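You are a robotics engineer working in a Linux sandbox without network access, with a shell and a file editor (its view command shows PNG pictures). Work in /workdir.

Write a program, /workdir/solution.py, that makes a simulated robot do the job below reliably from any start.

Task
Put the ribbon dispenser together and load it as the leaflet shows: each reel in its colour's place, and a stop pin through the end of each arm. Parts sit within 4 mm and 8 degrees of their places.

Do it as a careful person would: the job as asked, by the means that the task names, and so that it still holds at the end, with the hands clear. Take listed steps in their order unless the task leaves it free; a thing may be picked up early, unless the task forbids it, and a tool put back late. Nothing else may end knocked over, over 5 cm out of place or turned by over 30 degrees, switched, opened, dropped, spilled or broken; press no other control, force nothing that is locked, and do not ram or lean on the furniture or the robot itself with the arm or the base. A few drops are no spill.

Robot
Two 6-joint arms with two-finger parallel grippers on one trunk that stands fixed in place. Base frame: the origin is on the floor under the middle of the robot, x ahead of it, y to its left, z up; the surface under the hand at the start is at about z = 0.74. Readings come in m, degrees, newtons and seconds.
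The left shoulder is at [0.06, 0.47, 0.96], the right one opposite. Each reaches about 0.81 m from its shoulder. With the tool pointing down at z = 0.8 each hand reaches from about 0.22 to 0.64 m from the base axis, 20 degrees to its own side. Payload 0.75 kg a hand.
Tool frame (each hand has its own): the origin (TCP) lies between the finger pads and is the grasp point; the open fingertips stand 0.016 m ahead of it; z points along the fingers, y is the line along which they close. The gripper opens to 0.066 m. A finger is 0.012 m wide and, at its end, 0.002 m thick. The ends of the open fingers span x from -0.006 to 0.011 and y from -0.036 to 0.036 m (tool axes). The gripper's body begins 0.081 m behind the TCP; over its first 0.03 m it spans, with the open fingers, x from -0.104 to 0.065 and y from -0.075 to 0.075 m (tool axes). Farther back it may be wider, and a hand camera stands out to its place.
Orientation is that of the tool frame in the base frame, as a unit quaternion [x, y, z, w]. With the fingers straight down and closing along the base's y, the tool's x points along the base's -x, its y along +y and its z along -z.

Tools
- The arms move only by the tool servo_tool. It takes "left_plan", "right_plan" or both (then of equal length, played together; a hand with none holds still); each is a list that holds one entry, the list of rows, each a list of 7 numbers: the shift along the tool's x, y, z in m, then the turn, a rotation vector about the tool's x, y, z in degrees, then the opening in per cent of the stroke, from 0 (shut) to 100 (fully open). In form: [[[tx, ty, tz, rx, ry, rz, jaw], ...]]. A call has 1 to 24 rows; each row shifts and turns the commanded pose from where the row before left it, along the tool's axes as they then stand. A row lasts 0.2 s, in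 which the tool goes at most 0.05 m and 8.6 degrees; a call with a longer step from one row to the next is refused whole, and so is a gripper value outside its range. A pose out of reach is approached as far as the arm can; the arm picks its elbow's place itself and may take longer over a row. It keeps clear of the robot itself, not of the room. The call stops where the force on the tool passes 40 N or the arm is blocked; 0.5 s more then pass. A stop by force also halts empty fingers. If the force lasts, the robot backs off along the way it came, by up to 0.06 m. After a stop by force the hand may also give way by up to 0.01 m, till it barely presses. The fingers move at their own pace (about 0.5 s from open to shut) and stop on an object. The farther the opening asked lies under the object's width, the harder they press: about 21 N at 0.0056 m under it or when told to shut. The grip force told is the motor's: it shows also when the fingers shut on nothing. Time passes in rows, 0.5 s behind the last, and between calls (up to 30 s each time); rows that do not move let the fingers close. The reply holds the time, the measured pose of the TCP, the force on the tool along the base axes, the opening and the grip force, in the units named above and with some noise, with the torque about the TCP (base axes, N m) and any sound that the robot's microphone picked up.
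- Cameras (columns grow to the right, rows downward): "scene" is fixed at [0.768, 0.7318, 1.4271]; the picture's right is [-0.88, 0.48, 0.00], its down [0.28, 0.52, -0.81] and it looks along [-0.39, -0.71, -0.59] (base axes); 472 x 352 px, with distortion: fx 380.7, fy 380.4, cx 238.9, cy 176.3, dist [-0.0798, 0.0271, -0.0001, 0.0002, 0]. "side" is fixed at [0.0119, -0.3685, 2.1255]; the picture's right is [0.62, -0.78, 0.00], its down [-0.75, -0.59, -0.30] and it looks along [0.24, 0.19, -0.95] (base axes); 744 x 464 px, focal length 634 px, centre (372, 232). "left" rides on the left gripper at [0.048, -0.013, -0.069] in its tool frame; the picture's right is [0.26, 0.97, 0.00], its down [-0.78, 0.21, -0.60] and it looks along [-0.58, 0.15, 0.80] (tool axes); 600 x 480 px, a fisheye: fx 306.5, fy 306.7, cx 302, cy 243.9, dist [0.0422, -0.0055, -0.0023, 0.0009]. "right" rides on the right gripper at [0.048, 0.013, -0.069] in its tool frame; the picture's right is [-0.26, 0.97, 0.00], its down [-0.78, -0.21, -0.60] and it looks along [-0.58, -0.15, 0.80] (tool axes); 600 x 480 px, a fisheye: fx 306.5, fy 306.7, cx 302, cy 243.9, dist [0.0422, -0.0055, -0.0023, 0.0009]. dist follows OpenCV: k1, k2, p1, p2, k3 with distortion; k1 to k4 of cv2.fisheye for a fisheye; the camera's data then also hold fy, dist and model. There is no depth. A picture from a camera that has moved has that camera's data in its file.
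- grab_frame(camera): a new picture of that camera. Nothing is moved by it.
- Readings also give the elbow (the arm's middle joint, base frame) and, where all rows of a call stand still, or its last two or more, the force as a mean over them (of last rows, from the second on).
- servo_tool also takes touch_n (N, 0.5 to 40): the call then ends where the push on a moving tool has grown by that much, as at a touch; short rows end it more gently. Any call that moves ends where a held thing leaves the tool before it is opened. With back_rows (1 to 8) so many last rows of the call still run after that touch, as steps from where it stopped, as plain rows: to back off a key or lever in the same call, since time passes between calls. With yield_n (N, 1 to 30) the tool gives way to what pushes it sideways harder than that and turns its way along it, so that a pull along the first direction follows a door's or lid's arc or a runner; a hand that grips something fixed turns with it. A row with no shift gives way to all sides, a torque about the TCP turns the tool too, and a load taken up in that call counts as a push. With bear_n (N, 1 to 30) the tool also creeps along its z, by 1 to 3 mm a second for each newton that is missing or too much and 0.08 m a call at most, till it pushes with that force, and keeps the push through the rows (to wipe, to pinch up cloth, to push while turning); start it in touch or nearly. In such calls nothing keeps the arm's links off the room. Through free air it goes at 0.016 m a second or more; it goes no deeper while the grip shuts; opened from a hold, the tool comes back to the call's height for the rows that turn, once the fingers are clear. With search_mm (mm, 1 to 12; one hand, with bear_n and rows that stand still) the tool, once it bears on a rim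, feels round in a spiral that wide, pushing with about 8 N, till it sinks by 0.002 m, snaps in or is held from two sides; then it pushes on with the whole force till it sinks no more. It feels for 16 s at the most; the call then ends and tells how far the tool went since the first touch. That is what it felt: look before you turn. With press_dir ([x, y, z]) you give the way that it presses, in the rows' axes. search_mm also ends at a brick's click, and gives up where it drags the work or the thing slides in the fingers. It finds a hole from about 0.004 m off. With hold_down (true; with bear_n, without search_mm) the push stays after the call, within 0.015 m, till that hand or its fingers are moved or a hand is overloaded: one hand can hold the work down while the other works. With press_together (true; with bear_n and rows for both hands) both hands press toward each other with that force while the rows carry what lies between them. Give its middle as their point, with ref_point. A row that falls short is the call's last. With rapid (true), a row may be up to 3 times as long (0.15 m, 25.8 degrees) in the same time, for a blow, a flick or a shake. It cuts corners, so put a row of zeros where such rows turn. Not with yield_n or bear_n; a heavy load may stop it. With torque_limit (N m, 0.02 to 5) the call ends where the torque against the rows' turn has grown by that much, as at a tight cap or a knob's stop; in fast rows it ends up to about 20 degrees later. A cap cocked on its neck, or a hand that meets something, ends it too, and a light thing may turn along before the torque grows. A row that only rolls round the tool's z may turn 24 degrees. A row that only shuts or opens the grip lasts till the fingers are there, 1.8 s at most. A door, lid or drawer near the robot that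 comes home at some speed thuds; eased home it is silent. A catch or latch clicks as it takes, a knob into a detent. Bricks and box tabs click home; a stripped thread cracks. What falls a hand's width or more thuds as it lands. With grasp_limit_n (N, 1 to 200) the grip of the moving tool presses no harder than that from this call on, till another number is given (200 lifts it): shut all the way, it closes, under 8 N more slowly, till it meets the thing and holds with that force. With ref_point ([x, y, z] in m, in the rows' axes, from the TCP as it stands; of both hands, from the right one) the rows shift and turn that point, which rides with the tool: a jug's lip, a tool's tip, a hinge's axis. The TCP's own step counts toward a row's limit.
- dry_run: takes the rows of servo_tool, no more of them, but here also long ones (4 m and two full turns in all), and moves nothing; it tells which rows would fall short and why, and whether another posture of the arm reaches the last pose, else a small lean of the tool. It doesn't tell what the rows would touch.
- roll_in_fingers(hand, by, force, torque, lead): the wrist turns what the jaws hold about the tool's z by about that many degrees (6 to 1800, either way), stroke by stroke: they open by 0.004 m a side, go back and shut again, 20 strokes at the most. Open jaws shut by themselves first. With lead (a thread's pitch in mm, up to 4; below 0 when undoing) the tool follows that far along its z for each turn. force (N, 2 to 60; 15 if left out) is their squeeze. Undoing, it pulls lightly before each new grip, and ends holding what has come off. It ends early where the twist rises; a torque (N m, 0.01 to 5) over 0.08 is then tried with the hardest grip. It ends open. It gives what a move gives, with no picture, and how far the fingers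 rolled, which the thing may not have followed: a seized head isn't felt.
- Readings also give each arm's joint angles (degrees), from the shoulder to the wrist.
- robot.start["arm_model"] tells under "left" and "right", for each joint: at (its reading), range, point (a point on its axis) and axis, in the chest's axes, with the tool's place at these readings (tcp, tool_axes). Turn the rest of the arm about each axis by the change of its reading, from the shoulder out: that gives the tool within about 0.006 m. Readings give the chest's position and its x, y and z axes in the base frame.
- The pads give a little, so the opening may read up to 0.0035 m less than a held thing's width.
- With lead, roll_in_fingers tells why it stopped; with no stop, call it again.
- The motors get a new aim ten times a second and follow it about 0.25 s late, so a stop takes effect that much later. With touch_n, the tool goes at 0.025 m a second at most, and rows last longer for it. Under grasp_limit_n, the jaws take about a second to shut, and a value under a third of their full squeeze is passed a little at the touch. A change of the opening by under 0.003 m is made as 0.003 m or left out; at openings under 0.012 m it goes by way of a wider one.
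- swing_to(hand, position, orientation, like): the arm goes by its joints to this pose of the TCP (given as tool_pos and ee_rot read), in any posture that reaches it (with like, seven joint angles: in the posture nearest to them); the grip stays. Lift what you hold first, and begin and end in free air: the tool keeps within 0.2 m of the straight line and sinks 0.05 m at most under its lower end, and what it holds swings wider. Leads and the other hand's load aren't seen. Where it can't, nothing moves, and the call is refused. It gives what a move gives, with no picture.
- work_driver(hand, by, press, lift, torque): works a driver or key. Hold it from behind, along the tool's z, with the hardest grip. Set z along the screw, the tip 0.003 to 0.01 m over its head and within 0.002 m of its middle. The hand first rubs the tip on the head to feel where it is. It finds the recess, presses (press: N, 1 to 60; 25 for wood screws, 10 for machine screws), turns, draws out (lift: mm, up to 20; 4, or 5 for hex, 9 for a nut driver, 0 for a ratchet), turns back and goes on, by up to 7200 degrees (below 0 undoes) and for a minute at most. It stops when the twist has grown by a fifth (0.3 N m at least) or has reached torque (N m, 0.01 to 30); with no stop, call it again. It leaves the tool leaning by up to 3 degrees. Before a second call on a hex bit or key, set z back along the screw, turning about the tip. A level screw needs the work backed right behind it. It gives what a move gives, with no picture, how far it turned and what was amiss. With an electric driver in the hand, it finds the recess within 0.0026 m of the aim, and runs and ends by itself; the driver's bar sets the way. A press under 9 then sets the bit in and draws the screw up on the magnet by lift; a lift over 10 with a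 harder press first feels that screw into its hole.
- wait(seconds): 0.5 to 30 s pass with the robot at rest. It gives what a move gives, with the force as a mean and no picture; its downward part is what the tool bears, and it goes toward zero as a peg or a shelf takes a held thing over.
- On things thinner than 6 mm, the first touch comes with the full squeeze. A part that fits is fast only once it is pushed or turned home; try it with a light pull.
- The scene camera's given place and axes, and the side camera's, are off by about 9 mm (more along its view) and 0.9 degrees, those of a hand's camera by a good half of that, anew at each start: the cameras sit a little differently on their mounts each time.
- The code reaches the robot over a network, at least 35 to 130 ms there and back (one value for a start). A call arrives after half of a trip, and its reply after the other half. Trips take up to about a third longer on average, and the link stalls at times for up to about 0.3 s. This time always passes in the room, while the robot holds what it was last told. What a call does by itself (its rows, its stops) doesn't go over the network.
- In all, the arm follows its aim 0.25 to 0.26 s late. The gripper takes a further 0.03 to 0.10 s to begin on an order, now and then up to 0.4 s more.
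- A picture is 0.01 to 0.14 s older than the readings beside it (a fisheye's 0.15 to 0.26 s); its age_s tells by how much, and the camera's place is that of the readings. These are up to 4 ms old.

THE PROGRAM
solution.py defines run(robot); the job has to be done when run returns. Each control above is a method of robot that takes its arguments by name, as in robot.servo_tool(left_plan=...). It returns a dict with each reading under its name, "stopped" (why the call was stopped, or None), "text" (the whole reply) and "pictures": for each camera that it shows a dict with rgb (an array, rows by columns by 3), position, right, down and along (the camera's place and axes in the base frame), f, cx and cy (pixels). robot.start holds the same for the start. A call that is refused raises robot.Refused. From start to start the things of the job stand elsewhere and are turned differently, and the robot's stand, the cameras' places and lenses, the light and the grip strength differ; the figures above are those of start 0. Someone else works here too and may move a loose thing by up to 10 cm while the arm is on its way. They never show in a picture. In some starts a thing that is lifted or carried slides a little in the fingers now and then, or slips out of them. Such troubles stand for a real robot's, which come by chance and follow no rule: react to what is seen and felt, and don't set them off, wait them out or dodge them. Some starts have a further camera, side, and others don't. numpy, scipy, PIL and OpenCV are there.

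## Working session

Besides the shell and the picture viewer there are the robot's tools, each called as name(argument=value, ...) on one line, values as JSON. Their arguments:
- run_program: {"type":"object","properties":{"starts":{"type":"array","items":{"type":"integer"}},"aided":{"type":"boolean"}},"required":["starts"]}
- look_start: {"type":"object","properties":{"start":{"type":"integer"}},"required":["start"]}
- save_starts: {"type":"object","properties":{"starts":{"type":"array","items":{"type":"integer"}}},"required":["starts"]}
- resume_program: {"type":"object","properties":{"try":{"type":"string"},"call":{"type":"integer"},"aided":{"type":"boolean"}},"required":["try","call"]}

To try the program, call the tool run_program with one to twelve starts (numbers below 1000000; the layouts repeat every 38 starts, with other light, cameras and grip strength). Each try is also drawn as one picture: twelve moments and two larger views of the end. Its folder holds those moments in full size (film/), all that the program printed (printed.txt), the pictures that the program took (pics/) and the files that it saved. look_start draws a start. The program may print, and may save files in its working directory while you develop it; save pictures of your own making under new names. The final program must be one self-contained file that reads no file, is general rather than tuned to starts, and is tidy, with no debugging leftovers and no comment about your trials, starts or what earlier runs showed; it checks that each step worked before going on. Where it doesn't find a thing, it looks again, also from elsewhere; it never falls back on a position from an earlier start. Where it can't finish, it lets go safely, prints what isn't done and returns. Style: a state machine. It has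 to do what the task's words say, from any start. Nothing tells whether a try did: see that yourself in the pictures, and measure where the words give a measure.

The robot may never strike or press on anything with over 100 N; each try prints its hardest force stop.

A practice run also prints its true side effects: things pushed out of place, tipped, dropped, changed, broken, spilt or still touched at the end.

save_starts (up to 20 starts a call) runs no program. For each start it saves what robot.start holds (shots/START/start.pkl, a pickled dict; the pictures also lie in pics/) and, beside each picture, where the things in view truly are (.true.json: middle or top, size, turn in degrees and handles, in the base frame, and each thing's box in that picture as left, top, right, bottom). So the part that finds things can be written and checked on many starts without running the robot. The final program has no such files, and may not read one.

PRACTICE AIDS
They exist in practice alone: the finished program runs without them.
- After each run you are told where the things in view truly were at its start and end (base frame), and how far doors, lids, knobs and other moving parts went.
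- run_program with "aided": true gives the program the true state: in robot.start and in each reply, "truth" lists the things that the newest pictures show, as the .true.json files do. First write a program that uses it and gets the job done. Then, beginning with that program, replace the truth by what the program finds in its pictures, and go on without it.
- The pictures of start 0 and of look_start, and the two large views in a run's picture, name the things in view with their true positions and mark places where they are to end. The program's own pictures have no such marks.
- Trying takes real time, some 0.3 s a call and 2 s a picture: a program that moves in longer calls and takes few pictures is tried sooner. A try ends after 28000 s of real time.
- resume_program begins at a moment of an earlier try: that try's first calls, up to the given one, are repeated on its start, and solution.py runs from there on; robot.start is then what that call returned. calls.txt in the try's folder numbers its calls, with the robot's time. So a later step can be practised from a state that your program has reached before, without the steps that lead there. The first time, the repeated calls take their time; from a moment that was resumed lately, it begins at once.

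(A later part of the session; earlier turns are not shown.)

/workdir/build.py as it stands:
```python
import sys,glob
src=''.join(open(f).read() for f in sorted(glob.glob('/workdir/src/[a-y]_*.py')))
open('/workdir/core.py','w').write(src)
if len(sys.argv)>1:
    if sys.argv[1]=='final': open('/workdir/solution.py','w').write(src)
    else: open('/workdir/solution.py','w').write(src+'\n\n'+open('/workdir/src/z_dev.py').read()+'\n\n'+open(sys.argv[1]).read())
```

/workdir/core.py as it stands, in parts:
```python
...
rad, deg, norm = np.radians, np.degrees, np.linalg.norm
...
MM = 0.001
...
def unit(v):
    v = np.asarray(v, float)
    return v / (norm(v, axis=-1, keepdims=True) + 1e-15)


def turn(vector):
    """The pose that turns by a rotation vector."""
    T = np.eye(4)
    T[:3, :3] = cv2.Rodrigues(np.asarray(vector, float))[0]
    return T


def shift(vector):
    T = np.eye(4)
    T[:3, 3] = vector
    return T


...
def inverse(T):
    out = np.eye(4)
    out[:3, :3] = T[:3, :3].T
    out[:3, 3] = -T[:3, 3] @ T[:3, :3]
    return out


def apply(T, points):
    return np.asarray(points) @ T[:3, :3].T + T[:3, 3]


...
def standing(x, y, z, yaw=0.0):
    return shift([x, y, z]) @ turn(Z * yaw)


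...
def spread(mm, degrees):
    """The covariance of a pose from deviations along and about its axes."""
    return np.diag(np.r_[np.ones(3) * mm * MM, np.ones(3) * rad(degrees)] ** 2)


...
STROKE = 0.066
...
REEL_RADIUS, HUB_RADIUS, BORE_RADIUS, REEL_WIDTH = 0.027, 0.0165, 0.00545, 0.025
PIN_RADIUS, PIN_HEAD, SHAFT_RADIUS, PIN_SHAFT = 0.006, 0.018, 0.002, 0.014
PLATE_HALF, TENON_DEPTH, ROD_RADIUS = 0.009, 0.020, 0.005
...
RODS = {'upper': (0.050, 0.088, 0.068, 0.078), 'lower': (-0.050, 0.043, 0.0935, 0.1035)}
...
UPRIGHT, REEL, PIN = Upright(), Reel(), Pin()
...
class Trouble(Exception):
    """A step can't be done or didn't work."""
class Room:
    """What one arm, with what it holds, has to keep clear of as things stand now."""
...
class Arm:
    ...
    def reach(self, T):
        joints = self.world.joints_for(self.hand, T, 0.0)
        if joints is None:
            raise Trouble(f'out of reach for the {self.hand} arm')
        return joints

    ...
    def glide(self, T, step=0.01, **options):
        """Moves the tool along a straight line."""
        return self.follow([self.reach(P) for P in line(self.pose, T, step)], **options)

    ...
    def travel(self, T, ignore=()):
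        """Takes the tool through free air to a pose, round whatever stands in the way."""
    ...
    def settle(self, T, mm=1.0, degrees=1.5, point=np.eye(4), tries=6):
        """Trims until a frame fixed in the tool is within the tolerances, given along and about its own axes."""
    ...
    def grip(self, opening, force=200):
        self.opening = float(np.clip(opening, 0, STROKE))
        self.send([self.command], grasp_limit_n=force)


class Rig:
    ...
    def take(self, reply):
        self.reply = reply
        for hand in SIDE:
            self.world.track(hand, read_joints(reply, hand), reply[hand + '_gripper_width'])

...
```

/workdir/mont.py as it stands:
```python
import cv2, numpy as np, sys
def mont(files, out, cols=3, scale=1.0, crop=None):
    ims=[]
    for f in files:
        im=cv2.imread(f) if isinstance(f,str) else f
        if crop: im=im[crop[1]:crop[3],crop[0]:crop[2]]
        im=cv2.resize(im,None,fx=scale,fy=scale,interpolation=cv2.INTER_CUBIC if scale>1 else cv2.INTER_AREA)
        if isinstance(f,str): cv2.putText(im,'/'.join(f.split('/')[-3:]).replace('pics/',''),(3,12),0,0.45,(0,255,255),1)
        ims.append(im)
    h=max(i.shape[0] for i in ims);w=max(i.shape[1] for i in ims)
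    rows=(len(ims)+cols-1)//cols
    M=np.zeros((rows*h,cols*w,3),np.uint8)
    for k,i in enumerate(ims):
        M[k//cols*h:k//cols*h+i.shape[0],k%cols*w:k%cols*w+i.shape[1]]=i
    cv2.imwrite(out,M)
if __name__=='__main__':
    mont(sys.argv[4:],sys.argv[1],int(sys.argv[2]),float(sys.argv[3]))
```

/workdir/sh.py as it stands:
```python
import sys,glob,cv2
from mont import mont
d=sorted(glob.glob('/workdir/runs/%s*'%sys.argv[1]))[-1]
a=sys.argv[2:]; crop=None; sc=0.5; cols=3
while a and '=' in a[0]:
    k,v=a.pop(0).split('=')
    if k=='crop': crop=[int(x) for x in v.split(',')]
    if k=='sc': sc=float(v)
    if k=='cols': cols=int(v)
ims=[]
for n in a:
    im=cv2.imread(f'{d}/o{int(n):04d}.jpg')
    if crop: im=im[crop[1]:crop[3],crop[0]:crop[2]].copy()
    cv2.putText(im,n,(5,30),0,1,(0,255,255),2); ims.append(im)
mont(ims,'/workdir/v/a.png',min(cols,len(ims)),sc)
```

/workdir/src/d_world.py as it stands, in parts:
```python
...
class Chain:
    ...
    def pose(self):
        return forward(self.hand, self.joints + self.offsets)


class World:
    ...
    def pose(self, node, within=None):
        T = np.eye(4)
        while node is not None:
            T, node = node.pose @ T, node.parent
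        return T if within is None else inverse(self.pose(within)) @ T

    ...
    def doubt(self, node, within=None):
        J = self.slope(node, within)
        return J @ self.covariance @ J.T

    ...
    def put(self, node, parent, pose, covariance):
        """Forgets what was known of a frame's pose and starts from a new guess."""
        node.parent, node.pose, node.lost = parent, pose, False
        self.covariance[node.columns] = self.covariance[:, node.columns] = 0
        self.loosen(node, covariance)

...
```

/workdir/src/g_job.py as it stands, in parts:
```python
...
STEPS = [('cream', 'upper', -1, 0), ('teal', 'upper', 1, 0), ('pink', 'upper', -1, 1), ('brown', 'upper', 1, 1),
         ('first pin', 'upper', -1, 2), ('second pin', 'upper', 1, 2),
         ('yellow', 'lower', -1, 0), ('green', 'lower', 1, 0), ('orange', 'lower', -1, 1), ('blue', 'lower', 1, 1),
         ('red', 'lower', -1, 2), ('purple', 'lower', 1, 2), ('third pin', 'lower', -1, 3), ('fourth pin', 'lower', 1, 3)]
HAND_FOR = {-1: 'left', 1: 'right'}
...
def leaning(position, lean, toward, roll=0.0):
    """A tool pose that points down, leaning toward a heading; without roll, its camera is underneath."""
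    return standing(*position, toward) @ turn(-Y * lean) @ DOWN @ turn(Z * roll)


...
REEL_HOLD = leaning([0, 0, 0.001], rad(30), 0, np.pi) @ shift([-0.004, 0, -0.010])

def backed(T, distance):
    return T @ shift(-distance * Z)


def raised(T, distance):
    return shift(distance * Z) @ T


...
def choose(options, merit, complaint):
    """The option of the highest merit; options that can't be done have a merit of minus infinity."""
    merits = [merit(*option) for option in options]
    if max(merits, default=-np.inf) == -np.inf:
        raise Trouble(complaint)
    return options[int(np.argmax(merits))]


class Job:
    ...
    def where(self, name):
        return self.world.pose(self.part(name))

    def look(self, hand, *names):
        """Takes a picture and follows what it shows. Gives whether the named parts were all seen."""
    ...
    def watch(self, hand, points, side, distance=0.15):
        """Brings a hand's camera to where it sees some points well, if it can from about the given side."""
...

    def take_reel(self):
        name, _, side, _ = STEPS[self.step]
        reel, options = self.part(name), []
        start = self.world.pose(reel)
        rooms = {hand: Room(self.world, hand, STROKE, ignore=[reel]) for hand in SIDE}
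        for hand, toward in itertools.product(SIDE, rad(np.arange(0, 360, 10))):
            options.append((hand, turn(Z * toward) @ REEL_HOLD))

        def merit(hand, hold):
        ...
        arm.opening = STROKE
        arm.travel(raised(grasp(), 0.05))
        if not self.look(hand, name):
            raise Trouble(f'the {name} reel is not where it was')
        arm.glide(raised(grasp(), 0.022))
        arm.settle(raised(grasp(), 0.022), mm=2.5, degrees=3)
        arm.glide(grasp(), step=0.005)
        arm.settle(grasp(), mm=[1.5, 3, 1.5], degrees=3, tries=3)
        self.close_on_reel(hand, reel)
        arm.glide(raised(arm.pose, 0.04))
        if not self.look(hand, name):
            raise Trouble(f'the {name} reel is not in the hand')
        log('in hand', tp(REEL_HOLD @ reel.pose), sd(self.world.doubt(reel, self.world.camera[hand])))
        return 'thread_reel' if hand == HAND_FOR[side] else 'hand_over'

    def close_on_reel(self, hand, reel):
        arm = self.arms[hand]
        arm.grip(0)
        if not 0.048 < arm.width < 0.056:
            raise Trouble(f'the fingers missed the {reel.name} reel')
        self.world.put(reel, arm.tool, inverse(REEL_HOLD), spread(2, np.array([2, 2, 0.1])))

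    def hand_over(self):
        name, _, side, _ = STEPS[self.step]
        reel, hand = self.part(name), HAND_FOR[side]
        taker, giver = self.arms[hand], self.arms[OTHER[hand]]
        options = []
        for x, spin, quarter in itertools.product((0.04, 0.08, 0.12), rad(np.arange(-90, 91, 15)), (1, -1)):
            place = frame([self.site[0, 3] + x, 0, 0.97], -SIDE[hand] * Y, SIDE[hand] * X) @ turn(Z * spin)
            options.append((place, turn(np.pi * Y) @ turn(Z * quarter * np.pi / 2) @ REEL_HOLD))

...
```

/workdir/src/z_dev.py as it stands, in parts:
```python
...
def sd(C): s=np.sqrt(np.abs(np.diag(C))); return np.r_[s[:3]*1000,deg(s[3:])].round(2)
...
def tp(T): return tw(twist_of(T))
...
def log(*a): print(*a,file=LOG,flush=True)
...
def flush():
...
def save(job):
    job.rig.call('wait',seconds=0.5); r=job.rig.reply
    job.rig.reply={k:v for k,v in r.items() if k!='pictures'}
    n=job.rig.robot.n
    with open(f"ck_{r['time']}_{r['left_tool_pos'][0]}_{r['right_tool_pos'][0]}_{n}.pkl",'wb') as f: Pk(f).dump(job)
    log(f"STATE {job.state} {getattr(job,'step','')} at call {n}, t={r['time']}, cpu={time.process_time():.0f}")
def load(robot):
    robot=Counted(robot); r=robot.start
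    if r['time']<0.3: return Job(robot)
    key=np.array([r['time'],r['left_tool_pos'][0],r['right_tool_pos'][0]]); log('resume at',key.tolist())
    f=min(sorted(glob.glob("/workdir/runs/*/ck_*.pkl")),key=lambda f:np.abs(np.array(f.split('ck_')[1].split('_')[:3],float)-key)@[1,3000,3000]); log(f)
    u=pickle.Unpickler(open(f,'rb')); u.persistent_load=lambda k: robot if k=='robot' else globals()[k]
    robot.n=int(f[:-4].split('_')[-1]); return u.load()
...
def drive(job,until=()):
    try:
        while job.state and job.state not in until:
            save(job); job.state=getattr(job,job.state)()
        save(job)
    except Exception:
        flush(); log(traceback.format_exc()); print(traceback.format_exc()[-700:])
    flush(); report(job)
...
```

resume_program(try="015_start18", call=78)

```text
start 18: the program ran to its end; ended at 389 s after 160 calls; force stops 0; side effects: none; picture: runs/019_start18/film.png
truly, at the start (base frame, m): dispenser foot middle [0.444, 0.004, 0.754], turned 179.0 degrees; dispenser upright middle [0.499, 0.347, 0.81], turned -86.0 degrees; ribbon reel middle [0.383, 0.425, 0.77], turned -86.0 degrees; ribbon reel middle [0.299, -0.362, 0.77], turned -92.0 degrees; ribbon reel middle [0.292, 0.33, 0.77], turned 30.0 degrees; ribbon reel middle [0.383, -0.365, 0.77], turned -92.0 degrees; ribbon reel middle [0.312, 0.247, 0.77], turned -86.0 degrees; ribbon reel middle [0.306, -0.19, 0.77], turned -92.0 degrees; ribbon reel middle [0.299, 0.418, 0.77], turned -86.0 degrees; ribbon reel middle [0.396, 0.253, 0.77], turned -86.0 degrees; ribbon reel middle [0.46, -0.298, 0.77], turned 72.0 degrees; ribbon reel middle [0.39, -0.194, 0.77], turned -92.0 degrees; stop pin middle [0.528, -0.21, 0.761], turned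 -92.0 degrees; stop pin middle [0.526, -0.26, 0.761], turned -92.0 degrees; stop pin middle [0.525, -0.31, 0.761], turned -92.0 degrees; stop pin middle [0.523, -0.36, 0.761], turned -92.0 degrees
truly, at the end (base frame, m): dispenser foot middle [0.351, 0.005, 0.754], turned 95.0 degrees; dispenser upright middle [0.351, 0.005, 0.814], turned -85.0 degrees; ribbon reel middle [0.383, 0.425, 0.77], turned -86.0 degrees; ribbon reel middle [0.299, -0.362, 0.77], turned -92.0 degrees; ribbon reel middle [0.292, 0.33, 0.77], turned 30.0 degrees; ribbon reel middle [0.383, -0.365, 0.77], turned -92.0 degrees; ribbon reel middle [0.312, 0.247, 0.77], turned -86.0 degrees; ribbon reel middle [0.306, -0.19, 0.77], turned -92.0 degrees; ribbon reel middle [0.399, 0.031, 0.855], turned -175.0 degrees; ribbon reel middle [0.397, 0.057, 0.855], turned -175.0 degrees; ribbon reel middle [0.403, -0.012, 0.855], turned 5.0 degrees; ribbon reel middle [0.405, -0.037, 0.855], turned 5.0 degrees; stop pin middle [0.528, -0.21, 0.761], turned -92.0 degrees; stop pin middle [0.526, -0.26, 0.761], turned -92.0 degrees; stop pin middle [0.525, -0.31, 0.761], turned -92.0 degrees; stop pin middle [0.523, -0.36, 0.761], turned -92.0 degrees
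```

```bash
cd /workdir; cat > lg.sh <<'E'
d=$(ls -d /workdir/runs/$1* | tail -1)
grep -v '^   \[' $d/log.txt | grep -v '^PARTS\|^resume\|^/workdir\|^offsets' | cut -c1-${2:-170}
E
chmod +x lg.sh; ./lg.sh 019
```

```text
STATE seat_upright 0 at call 79, t=139.1, cpu=1
== [-0.19  7.68 10.92  5.21 -3.28  0.62] [343.75   3.33 -84.66]
  view 84 r foot:1.00/22/2 upright:0.81/49/35 upright:0.78/48/7 upright:0.78/48/1 blue:0.96/17/0 pink:0.83/10/1
== [-0.58  5.44 -2.    1.89 -6.1  -0.23] [343.82   3.15 -84.6 ]
  view 89 r foot:0.86/19/0 foot:0.86/19/0 foot:0.86/19/0 upright:0.56/50/30 upright:0.81/50/12 upright:0.81/50/1 blue:0.84/17/0 pink:0.85/7/1
== [ -0.77   2.24 -10.48   9.77   1.26  -0.16] [343.46   3.32 -84.56]
  view 93 r foot:0.96/12/0 upright:0.28/49/22 upright:0.87/50/30 upright:0.87/50/4 blue:0.86/14/1 pink:0.70/10/0
== [ -0.78   0.62 -19.94   0.02   0.09   0.02] [343.6    3.12 -84.53]
  view 97 r foot:0.93/12/0 upright:0.86/50/1 upright:0.86/50/0 upright:0.86/50/0 blue:0.91/16/0 pink:0.77/15/0
== [ -0.46   0.45 -19.78   0.     0.13   0.07] [343.48   3.21 -84.55]
  view 101 r foot:0.95/12/0 upright:0.88/50/3 upright:0.88/50/0 upright:0.88/50/0 blue:0.87/16/1 pink:0.78/15/0
  view 105 r upright:0.84/55/1 upright:0.84/55/1 upright:0.84/55/1 foot:0.96/12/4 blue:1.00/16/0 pink:0.80/15/1
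STATE next_step 0 at call 108, t=196.5, cpu=9
STATE take_reel 0 at call 109, t=197.6, cpu=9
  view 113 l cream:1.00/24/2 left board:0.96/5/1 red:0.92/12/1 yellow:0.75/28/0
    trim [ 2.    0.69  1.58  0.27  0.48 -0.23] -> [ 1.05 -0.69  0.56 -0.01  0.    0.16]
in hand [ 0.64 -0.27 -0.07 -1.77  0.25 -0.  ] [0.13 0.15 0.15 0.45 0.38 0.16]
  view 120 l cream:0.93/23/1 left board:1.00/3/1 red:0.71/20/0 yellow:0.76/27/0
STATE thread_reel 0 at call 121, t=215.5, cpu=10
== [-40.72   0.97  15.13  -0.63   0.23  -0.05] [0.28 0.54 0.49 0.4  0.32 0.23] [344.27   3.   -85.2 ]
  view 125 l cream:0.90/23/0 cream:0.90/23/0 cream:0.90/23/0 upright:0.67/19/5 upright:0.81/14/3 upright:0.78/14/3 foot:0.96/5/1 right board:0.86/3/1
== [ 0.7   1.69 11.03  0.13 -0.47  0.19] [0.25 0.37 0.29 0.32 0.26 0.24] [343.87   3.59 -85.14]
  view 128 l cream:0.94/23/0 upright:0.86/29/9 upright:0.86/29/7 upright:0.86/29/6 foot:0.68/9/3
== [ 0.78 -0.2  -6.91  0.1  -0.51 -0.07] [0.22 0.5  0.39 0.35 0.24 0.26] [343.74   3.2  -85.19]
  view 132 l cream:0.97/23/0 upright:0.88/22/2 upright:0.89/22/2 upright:0.88/22/2 foot:0.66/9/3
== [  0.5   -0.4  -67.85  -0.42  -0.36  -0.16] [0.17 0.21 0.24 0.3  0.24 0.27] [343.58   4.05 -85.59]
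  view 135 l cream:0.78/18/0 cream:0.71/18/1 cream:0.71/18/0 upright:0.90/20/2 foot:1.00/2/0 right board:0.91/2/1
== [  0.77  -0.03 -67.45   0.57   0.16  -0.  ] [0.2  0.23 0.37 0.62 0.62 0.1 ] [344.04   3.39 -85.42]
home? 0.0215 0.023051049772056357
  view 139 l cream:0.88/19/7 cream:0.88/19/6 cream:0.88/19/6 upright:0.86/28/3 upright:0.86/28/2 upright:0.85/28/2 foot:0.58/5/1 right board:1.00/4/0
STATE next_step 1 at call 140, t=244.4, cpu=14
STATE take_reel 1 at call 141, t=245.6, cpu=14
  view 144 r teal:0.97/24/3 right board:1.00/6/1 green:0.83/27/0 first pin:0.55/7/1 fourth pin:0.95/7/2 brown:1.00/10/1 third pin:0.58/14/9 second pin:0.67/14/0 orange:1.
in hand [ 0.65  0.08  0.41  0.48 -0.56 -0.  ] [0.14 0.15 0.16 0.52 0.44 0.16]
  view 150 r teal:1.00/23/0 right board:1.00/5/1 green:0.90/22/1 first pin:0.45/8/3 third pin:0.56/14/5 second pin:0.85/7/0 orange:1.00/5/2
STATE thread_reel 1 at call 151, t=260.6, cpu=15
== [-40.89  -1.    16.85   0.18  -0.15   0.22] [0.31 0.41 0.49 0.41 0.36 0.23] [344.44   4.   -85.17]
  view 155 r teal:1.00/23/0 upright:0.74/17/3 upright:0.65/17/2 upright:0.58/17/1 foot:1.00/5/2
== [ 0.13 -0.23 10.44 -0.27 -0.64  0.23] [0.24 0.37 0.34 0.35 0.3  0.24] [344.55   2.82 -85.25]
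  view 158 r teal:0.97/23/0 upright:0.79/30/6 upright:0.86/29/2 upright:0.85/29/2 foot:0.89/9/4
== [-0.04 -0.08 -8.97  0.04 -0.13  0.25] [0.23 0.42 0.36 0.33 0.27 0.25] [344.85   2.08 -85.24]
  view 162 r teal:0.97/23/0 upright:0.82/22/2 upright:0.82/22/2 upright:0.82/22/2 foot:0.60/9/3
== [ -0.14   0.26 -66.79   0.06   0.08  -0.05] [0.18 0.22 0.3  0.31 0.27 0.27] [343.99   3.27 -84.81]
  view 165 r teal:0.93/18/0 upright:0.85/18/6 upright:0.85/18/5 upright:0.85/18/5 foot:0.89/2/1 left board:0.99/5/3
== [  0.71   0.01 -65.93  -0.6    0.14   0.  ] [0.21 0.23 0.44 0.65 0.66 0.1 ] [344.24   3.91 -84.79]
home? 0.0215 0.024569202016582067
  view 169 r teal:0.89/21/6 teal:0.89/21/6 teal:0.89/21/6 upright:0.82/26/2 upright:0.82/26/2 upright:0.81/26/2 foot:0.89/4/1
STATE next_step 2 at call 170, t=289.0, cpu=19
STATE take_reel 2 at call 171, t=290.1, cpu=19
  view 175 l pink:1.00/24/1 left board:0.97/8/1 foot:1.00/4/1 blue:0.79/28/1 red:0.83/30/1 yellow:0.88/29/0
    trim [ 0.69 -1.27  2.88 -0.4   0.65  0.13] -> [ 0.12  0.14  1.99 -0.59 -0.13  0.1 ]
    trim [-1.53  1.11 -1.93  0.07 -0.24 -0.21] -> [ 1.33  1.46  0.74  0.15  0.53 -0.22]
in hand [ 1.91 -0.23  0.47 -1.25 -0.55 -0.  ] [0.13 0.14 0.15 0.4  0.35 0.16]
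  view 183 l pink:0.94/23/1 left board:1.00/6/1 foot:1.00/4/1 blue:0.77/21/2 red:0.78/22/1 yellow:1.00/18/1
STATE thread_reel 2 at call 184, t=311.1, cpu=19
== [-38.93   1.51  16.12  -0.39  -0.74  -0.25] [0.24 0.38 0.39 0.34 0.28 0.21] [344.36   4.09 -84.89]
  view 188 l pink:0.96/23/0 upright:0.85/12/3 upright:0.85/12/3 upright:0.85/12/3 foot:1.00/6/2 cream:0.72/8/1
== [-1.41  0.06 10.36  0.03 -0.2   0.13] [0.24 0.33 0.27 0.29 0.24 0.23] [344.36   4.19 -84.94]
  view 191 l pink:0.94/23/0 upright:0.91/29/6 foot:0.67/9/3
    trim [ 0.27  1.36 -0.04 -0.03  0.19  0.27] -> [-0.75 -0.85 -0.41 -0.37  0.48 -0.32]
    trim [-0.75 -0.85 -0.41 -0.37  0.48 -0.32] -> [ 0.78 -0.13  0.86 -0.02 -0.01 -0.59]
    trim [ 0.78 -0.13  0.86 -0.02 -0.01 -0.59] -> [ 0.2   0.29  0.64  0.14  0.11 -0.58]
== [ 0.33  0.36 -7.43 -0.41 -0.24 -0.  ] [0.21 0.49 0.4  0.34 0.22 0.26] [344.17   4.01 -85.19]
  view 198 l pink:0.96/23/0 upright:0.97/21/1 foot:0.52/8/1
== [  0.39  -0.02 -44.05  -0.23   0.48   0.19] [0.17 0.22 0.28 0.28 0.22 0.27] [344.95   3.57 -85.01]
  view 201 l pink:0.88/19/0 pink:0.79/19/1 pink:0.79/19/0 upright:0.96/21/10 foot:0.86/3/2 right board:0.84/2/1
== [  0.87   0.02 -42.51   0.44   0.13  -0.  ] [0.2  0.24 0.43 0.61 0.62 0.1 ] [345.01   3.45 -84.9 ]
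home? 0.04650000000000001 0.04798533727543995
  view 205 l pink:0.86/19/11 pink:0.86/19/11 pink:0.86/19/11 upright:0.86/29/4 upright:0.86/29/4 upright:0.86/29/3 foot:0.51/8/0 right board:0.93/3/2
STATE next_step 3 at call 206, t=342.0, cpu=22
STATE take_reel 3 at call 207, t=343.1, cpu=22
  view 211 r brown:1.00/24/1 right board:1.00/7/1 foot:1.00/4/1 purple:0.85/32/1 second pin:0.66/14/6 fourth pin:0.65/13/4 first pin:0.85/9/4 orange:0.88/31/1
in hand [-0.25  0.14 -0.23  1.28 -0.36 -0.  ] [0.14 0.15 0.16 0.53 0.45 0.16]
  view 217 r brown:1.00/23/0 right board:1.00/4/1 foot:1.00/4/1 purple:0.73/31/1 second pin:0.68/15/4 fourth pin:0.92/10/3 orange:0.96/30/1
STATE thread_reel 3 at call 218, t=361.5, cpu=23
== [-40.6    0.37  16.11   0.41  -0.27   0.28] [0.26 0.35 0.4  0.4  0.35 0.21] [345.04   3.56 -84.9 ]
  view 222 r brown:1.00/23/0 upright:0.71/17/1 upright:0.71/17/1 upright:0.71/17/1 foot:0.81/6/1 teal:0.80/5/0
== [-0.83  1.33 12.25  0.11 -0.27 -0.18] [0.23 0.3  0.28 0.35 0.3  0.23] [344.83   3.38 -84.95]
  view 225 r brown:0.97/23/0 upright:0.76/29/3 upright:0.73/30/2 upright:0.77/30/0 foot:0.98/9/2
== [ 0.07  0.17 -9.06 -0.32 -0.06  0.22] [0.2  0.31 0.3  0.32 0.27 0.25] [344.72   3.21 -85.01]
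  view 229 r brown:0.99/23/0 upright:0.82/24/1 upright:0.82/24/1 upright:0.82/24/1 foot:1.00/9/4
== [  0.37  -0.32 -43.25   0.58   0.22   0.04] [0.18 0.22 0.37 0.32 0.26 0.27] [344.48   4.1  -84.56]
  view 232 r brown:0.93/20/0 upright:0.90/19/2 foot:1.00/5/2 left board:0.95/5/4
== [  0.71   0.02 -42.87  -0.03   0.04   0.  ] [0.21 0.24 0.42 0.65 0.63 0.1 ] [344.54   3.85 -84.72]
home? 0.04650000000000001 0.04762629184937722
  view 236 r brown:0.94/21/5 upright:0.82/30/3 upright:0.82/30/3 upright:0.82/30/3 foot:0.93/8/1
STATE next_step 4 at call 237, t=388.0, cpu=25
STATE take_pin 4 at call 238, t=389.2, cpu=25
```

```bash
cd /workdir; python3 sh.py 019 cols=2 sc=0.75 155 158 165 169
```

```text
(no output)
```

View /workdir/v/a.png

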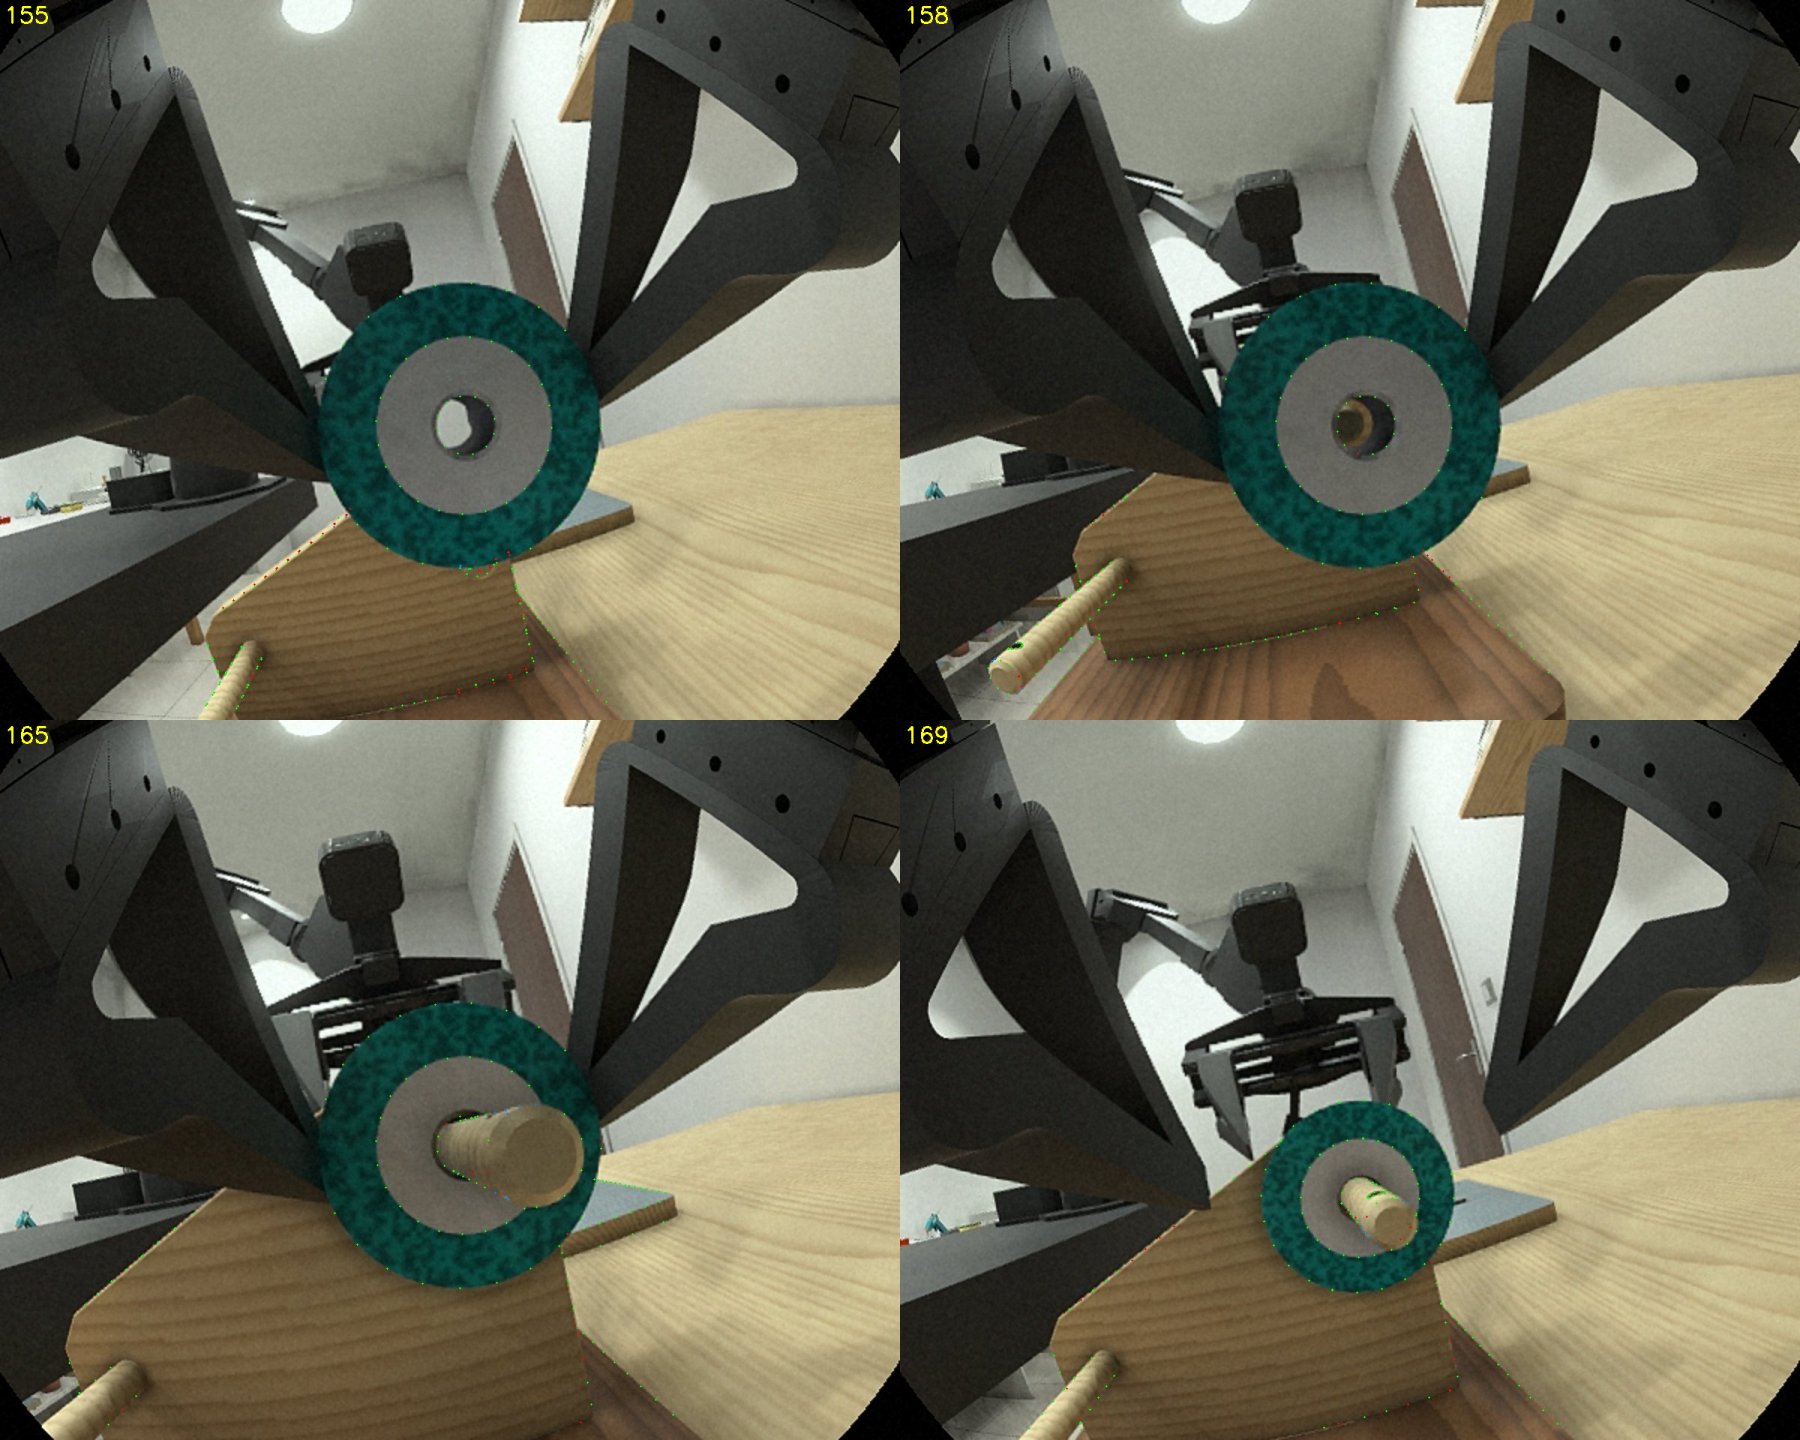

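```bash
cd /workdir; python3 - <<'E'
p='/workdir/src/g_job.py'; s=open(p).read()
old=s[s.index("    def take_reel(self):"):s.index("    def hand_over(self):")]
new='''    def take(self, name, hands, hold, opening):
        """Picks a reel or a pin up, by the first of the hands that reaches it. Gives that hand."""
        part = self.part(name)
        rooms = {hand: Room(self.world, hand, opening, ignore=[part]) for hand in hands}

        def grasp(spin):
            return shift(self.where(name)[:3, 3]) @ turn(Z * spin) @ hold

        def merit(hand, spin):
            T, arm = grasp(spin), self.arms[hand]
            ease = self.ease(hand, raised(T, 0.05), T)
            if ease == -np.inf or rooms[hand].gap(arm.reach(T)) < 0.002:
                return -np.inf
            gap = rooms[hand].gap(arm.reach(raised(T, 0.012)))
            return ease + 40 * min(gap, 0.015) - 2 * hands.index(hand) - 0.05 * abs(arm.reach(T)[5])

        hand, spin = choose(list(itertools.product(hands, rad(np.arange(0, 360, 10)))), merit, f'{name} is out of reach')
        arm = self.arms[hand]
        arm.opening = opening
        arm.travel(raised(grasp(spin), 0.05))
        if not self.look(hand, name):
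            raise Trouble(f'{name} is not where it was')
        arm.glide(raised(grasp(spin), 0.022))
        arm.settle(raised(grasp(spin), 0.022), mm=2.5, degrees=3)
        arm.glide(grasp(spin), step=0.005)
        arm.settle(grasp(spin), mm=[1.2, 2, 1.2] if part.shape is REEL else 1.0, degrees=3, tries=5)
        self.close_on(hand, part, hold)
        arm.glide(raised(arm.pose, 0.04), step=0.005)
        if not self.look(hand, name):
            raise Trouble(f'{name} is not in the hand')
        log('in hand', tp(hold @ part.pose), sd(self.world.doubt(part, self.world.camera[hand])), arm.width)
        return hand

    def close_on(self, hand, part, hold):
        arm = self.arms[hand]
        arm.grip(0)
        if not -0.005 < arm.width - 2 * (REEL_RADIUS if part.shape is REEL else PIN_RADIUS) < 0.002:
            raise Trouble(f'the fingers missed {part.name}')
        self.world.put(part, arm.tool, inverse(hold), spread(2, np.array([2, 2, 0.1])))

    def take_reel(self):
        name, _, side, _ = STEPS[self.step]
        hand = self.take(name, [HAND_FOR[side], HAND_FOR[-side]], REEL_HOLD, STROKE)
        return 'thread_reel' if hand == HAND_FOR[side] else 'hand_over'

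'''
s=s.replace(old,new).replace("self.close_on_reel(hand, reel)","self.close_on(hand, reel, REEL_HOLD)")
s=s.replace('''

def backed(T''','''
PIN_HOLD = leaning([0, 0, 0.012], rad(25), 0) @ shift([-0.004, 0, -0.011])


def backed(T''')
s+='''
    # ------------------------------------------------------------ the pins

    def take_pin(self):
        self.take(STEPS[self.step][0], ['right'], PIN_HOLD, 0.03)
        return 'fit_pin'
'''
open(p,'w').write(s)
E
cat > exp.py <<'E'
def run(robot):
    job=load(robot); job.step=5
    drive(job,['fit_pin'])
    self=job; W=job.world; arm=job.arms['right']; pin=job.part('second pin'); y,z,hole,end=RODS['upper']
    mouth=standing(hole,y,z+ROD_RADIUS,np.pi); tip=shift(-PIN_SHAFT*Z)
    def at(mm): return job.where('upright')@mouth@shift(np.array(mm)*MM)@inverse(pin.pose@tip)
    def see(h='right'): job.look(h,'second pin','upright'); log('==',tp(inverse(mouth)@W.pose(pin,job.part('upright'))@tip),sd(W.doubt(pin,job.part('upright'))))
    arm.travel(at([-10,0,25])); see(); arm.glide(at([0,0,5])); see()
    job.watch('left',apply(job.where('upright')@mouth,[[0,0,0.002],[0,0,0.01]]),unit([-1,0,0.6]),0.13); see('left'); job.state='x'; save(job); flush()
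E
python3 build.py exp.py
```

```text
(no output)
```

resume_program(try="019_start18", call=238)

```text
start 18: the program crashed; ended at 428 s after 23 calls; force stops 0; side effects: rr pin0 is still touched; picture: runs/020_start18/film.png
truly, at the start (base frame, m): dispenser foot middle [0.444, 0.004, 0.754], turned 179.0 degrees; dispenser upright middle [0.499, 0.347, 0.81], turned -86.0 degrees; ribbon reel middle [0.383, 0.425, 0.77], turned -86.0 degrees; ribbon reel middle [0.299, -0.362, 0.77], turned -92.0 degrees; ribbon reel middle [0.292, 0.33, 0.77], turned 30.0 degrees; ribbon reel middle [0.383, -0.365, 0.77], turned -92.0 degrees; ribbon reel middle [0.312, 0.247, 0.77], turned -86.0 degrees; ribbon reel middle [0.306, -0.19, 0.77], turned -92.0 degrees; ribbon reel middle [0.299, 0.418, 0.77], turned -86.0 degrees; ribbon reel middle [0.396, 0.253, 0.77], turned -86.0 degrees; ribbon reel middle [0.46, -0.298, 0.77], turned 72.0 degrees; ribbon reel middle [0.39, -0.194, 0.77], turned -92.0 degrees; stop pin middle [0.528, -0.21, 0.761], turned -92.0 degrees; stop pin middle [0.526, -0.26, 0.761], turned -92.0 degrees; stop pin middle [0.525, -0.31, 0.761], turned -92.0 degrees; stop pin middle [0.523, -0.36, 0.761], turned -92.0 degrees
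truly, at the end (base frame, m): dispenser foot middle [0.351, 0.005, 0.754], turned 95.0 degrees; dispenser upright middle [0.351, 0.005, 0.814], turned -85.0 degrees; ribbon reel middle [0.383, 0.425, 0.77], turned -86.0 degrees; ribbon reel middle [0.298, -0.363, 0.77], turned -92.0 degrees; ribbon reel middle [0.292, 0.33, 0.77], turned 30.0 degrees; ribbon reel middle [0.382, -0.366, 0.77], turned -92.0 degrees; ribbon reel middle [0.312, 0.247, 0.77], turned -86.0 degrees; ribbon reel middle [0.305, -0.191, 0.77], turned -92.0 degrees; ribbon reel middle [0.399, 0.031, 0.855], turned -175.0 degrees; ribbon reel middle [0.397, 0.057, 0.855], turned -175.0 degrees; ribbon reel middle [0.403, -0.012, 0.855], turned 5.0 degrees; ribbon reel middle [0.405, -0.037, 0.855], turned 5.0 degrees; stop pin middle [0.408, -0.063, 0.882], turned -66.0 degrees; stop pin middle [0.525, -0.26, 0.761], turned -92.0 degrees; stop pin middle [0.523, -0.31, 0.761], turned -92.0 degrees; stop pin middle [0.522, -0.36, 0.761], turned -92.0 degrees
Traceback (most recent call last):
  File "solution.py", line 1835, in run
    job.watch('left',apply(job.where('upright')@mouth,[[0,0,0.002],[0,0,0.01]]),unit([-1,0,0.6]),0.13); see('left'); job.state='x'; save(job); flush()
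    ~~~~~~~~~^^^^^^^^^^^^^^^^^^^^^^^^^^^^^^^^^^^^^^^^^^^^^^^^^^^^^^^^^^^^^^^^^^^^^^^^^^^^^^^^^^^^^^^^^
  File "solution.py", line 1437, in watch
    return arm.travel(T)
           ~~~~~~~~~~^^^
  File "solution.py", line 1274, in travel
    raise Trouble(f'the {self.hand} arm was stopped on its way')
<run_path>.Trouble: the left arm was stopped on its way
```

```bash
cd /workdir; ./lg.sh 020
```

```text
STATE take_pin 5 at call 239, t=390.3, cpu=0
  view 242 r second pin:0.53/14/0 second pin:0.58/11/2 second pin:0.56/14/0 right board:1.00/5/1 foot:0.84/5/1 fourth pin:0.80/7/10
in hand [ 1.44 -0.13  2.39 -1.3   2.57 -0.  ] [1.05 0.22 1.04 0.69 1.35 0.16] 0.0108
  view 248 r second pin:0.85/10/4 second pin:0.85/10/3 second pin:0.86/10/3 right board:1.00/4/1 foot:1.00/5/3 fourth pin:0.68/16/1
STATE fit_pin 5 at call 249, t=405.6, cpu=2
== [-9.02 -0.26 23.65  0.4   4.67 -0.15] [0.64 0.3  0.49 0.76 1.05 5.  ]
  view 252 r second pin:0.80/10/1 second pin:0.80/10/1 second pin:0.94/10/2 upright:0.78/30/1 upright:0.78/30/0 upright:0.78/30/0 foot:0.64/8/0 brown:0.82/25/4
== [-0.81 -1.05  6.25  0.09  0.55  0.02] [0.48 0.23 0.35 0.58 0.75 5.  ]
  view 255 r second pin:0.94/10/0 upright:0.80/34/0 upright:0.80/34/0 upright:0.80/34/0 foot:0.74/8/1 brown:0.84/23/1
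```

```bash
cd /workdir && ls && wc -l src/*
```

```text
__pycache__
ba.py
ba16.pkl
base.py
build.py
core.py
dbg.py
exp.py
exp1.py
exp2.py
lg.sh
mont.py
pics
runs
sh.py
shots
solution.py
src
start0
t0.py
t1.py
t10.py
t11.py
t12.py
t13.py
t14.py
t15.py
t16.py
t17.py
t18.py
t19.py
t2.py
t3.py
t4.py
t5.py
t6.py
t7.py
t8.py
v
  210 src/a_geometry.py
  182 src/b_shapes.py
  208 src/c_vision.py
  196 src/d_world.py
  282 src/e_finding.py
  251 src/f_motion.py
  414 src/g_job.py
   79 src/z_dev.py
 1822 total
```

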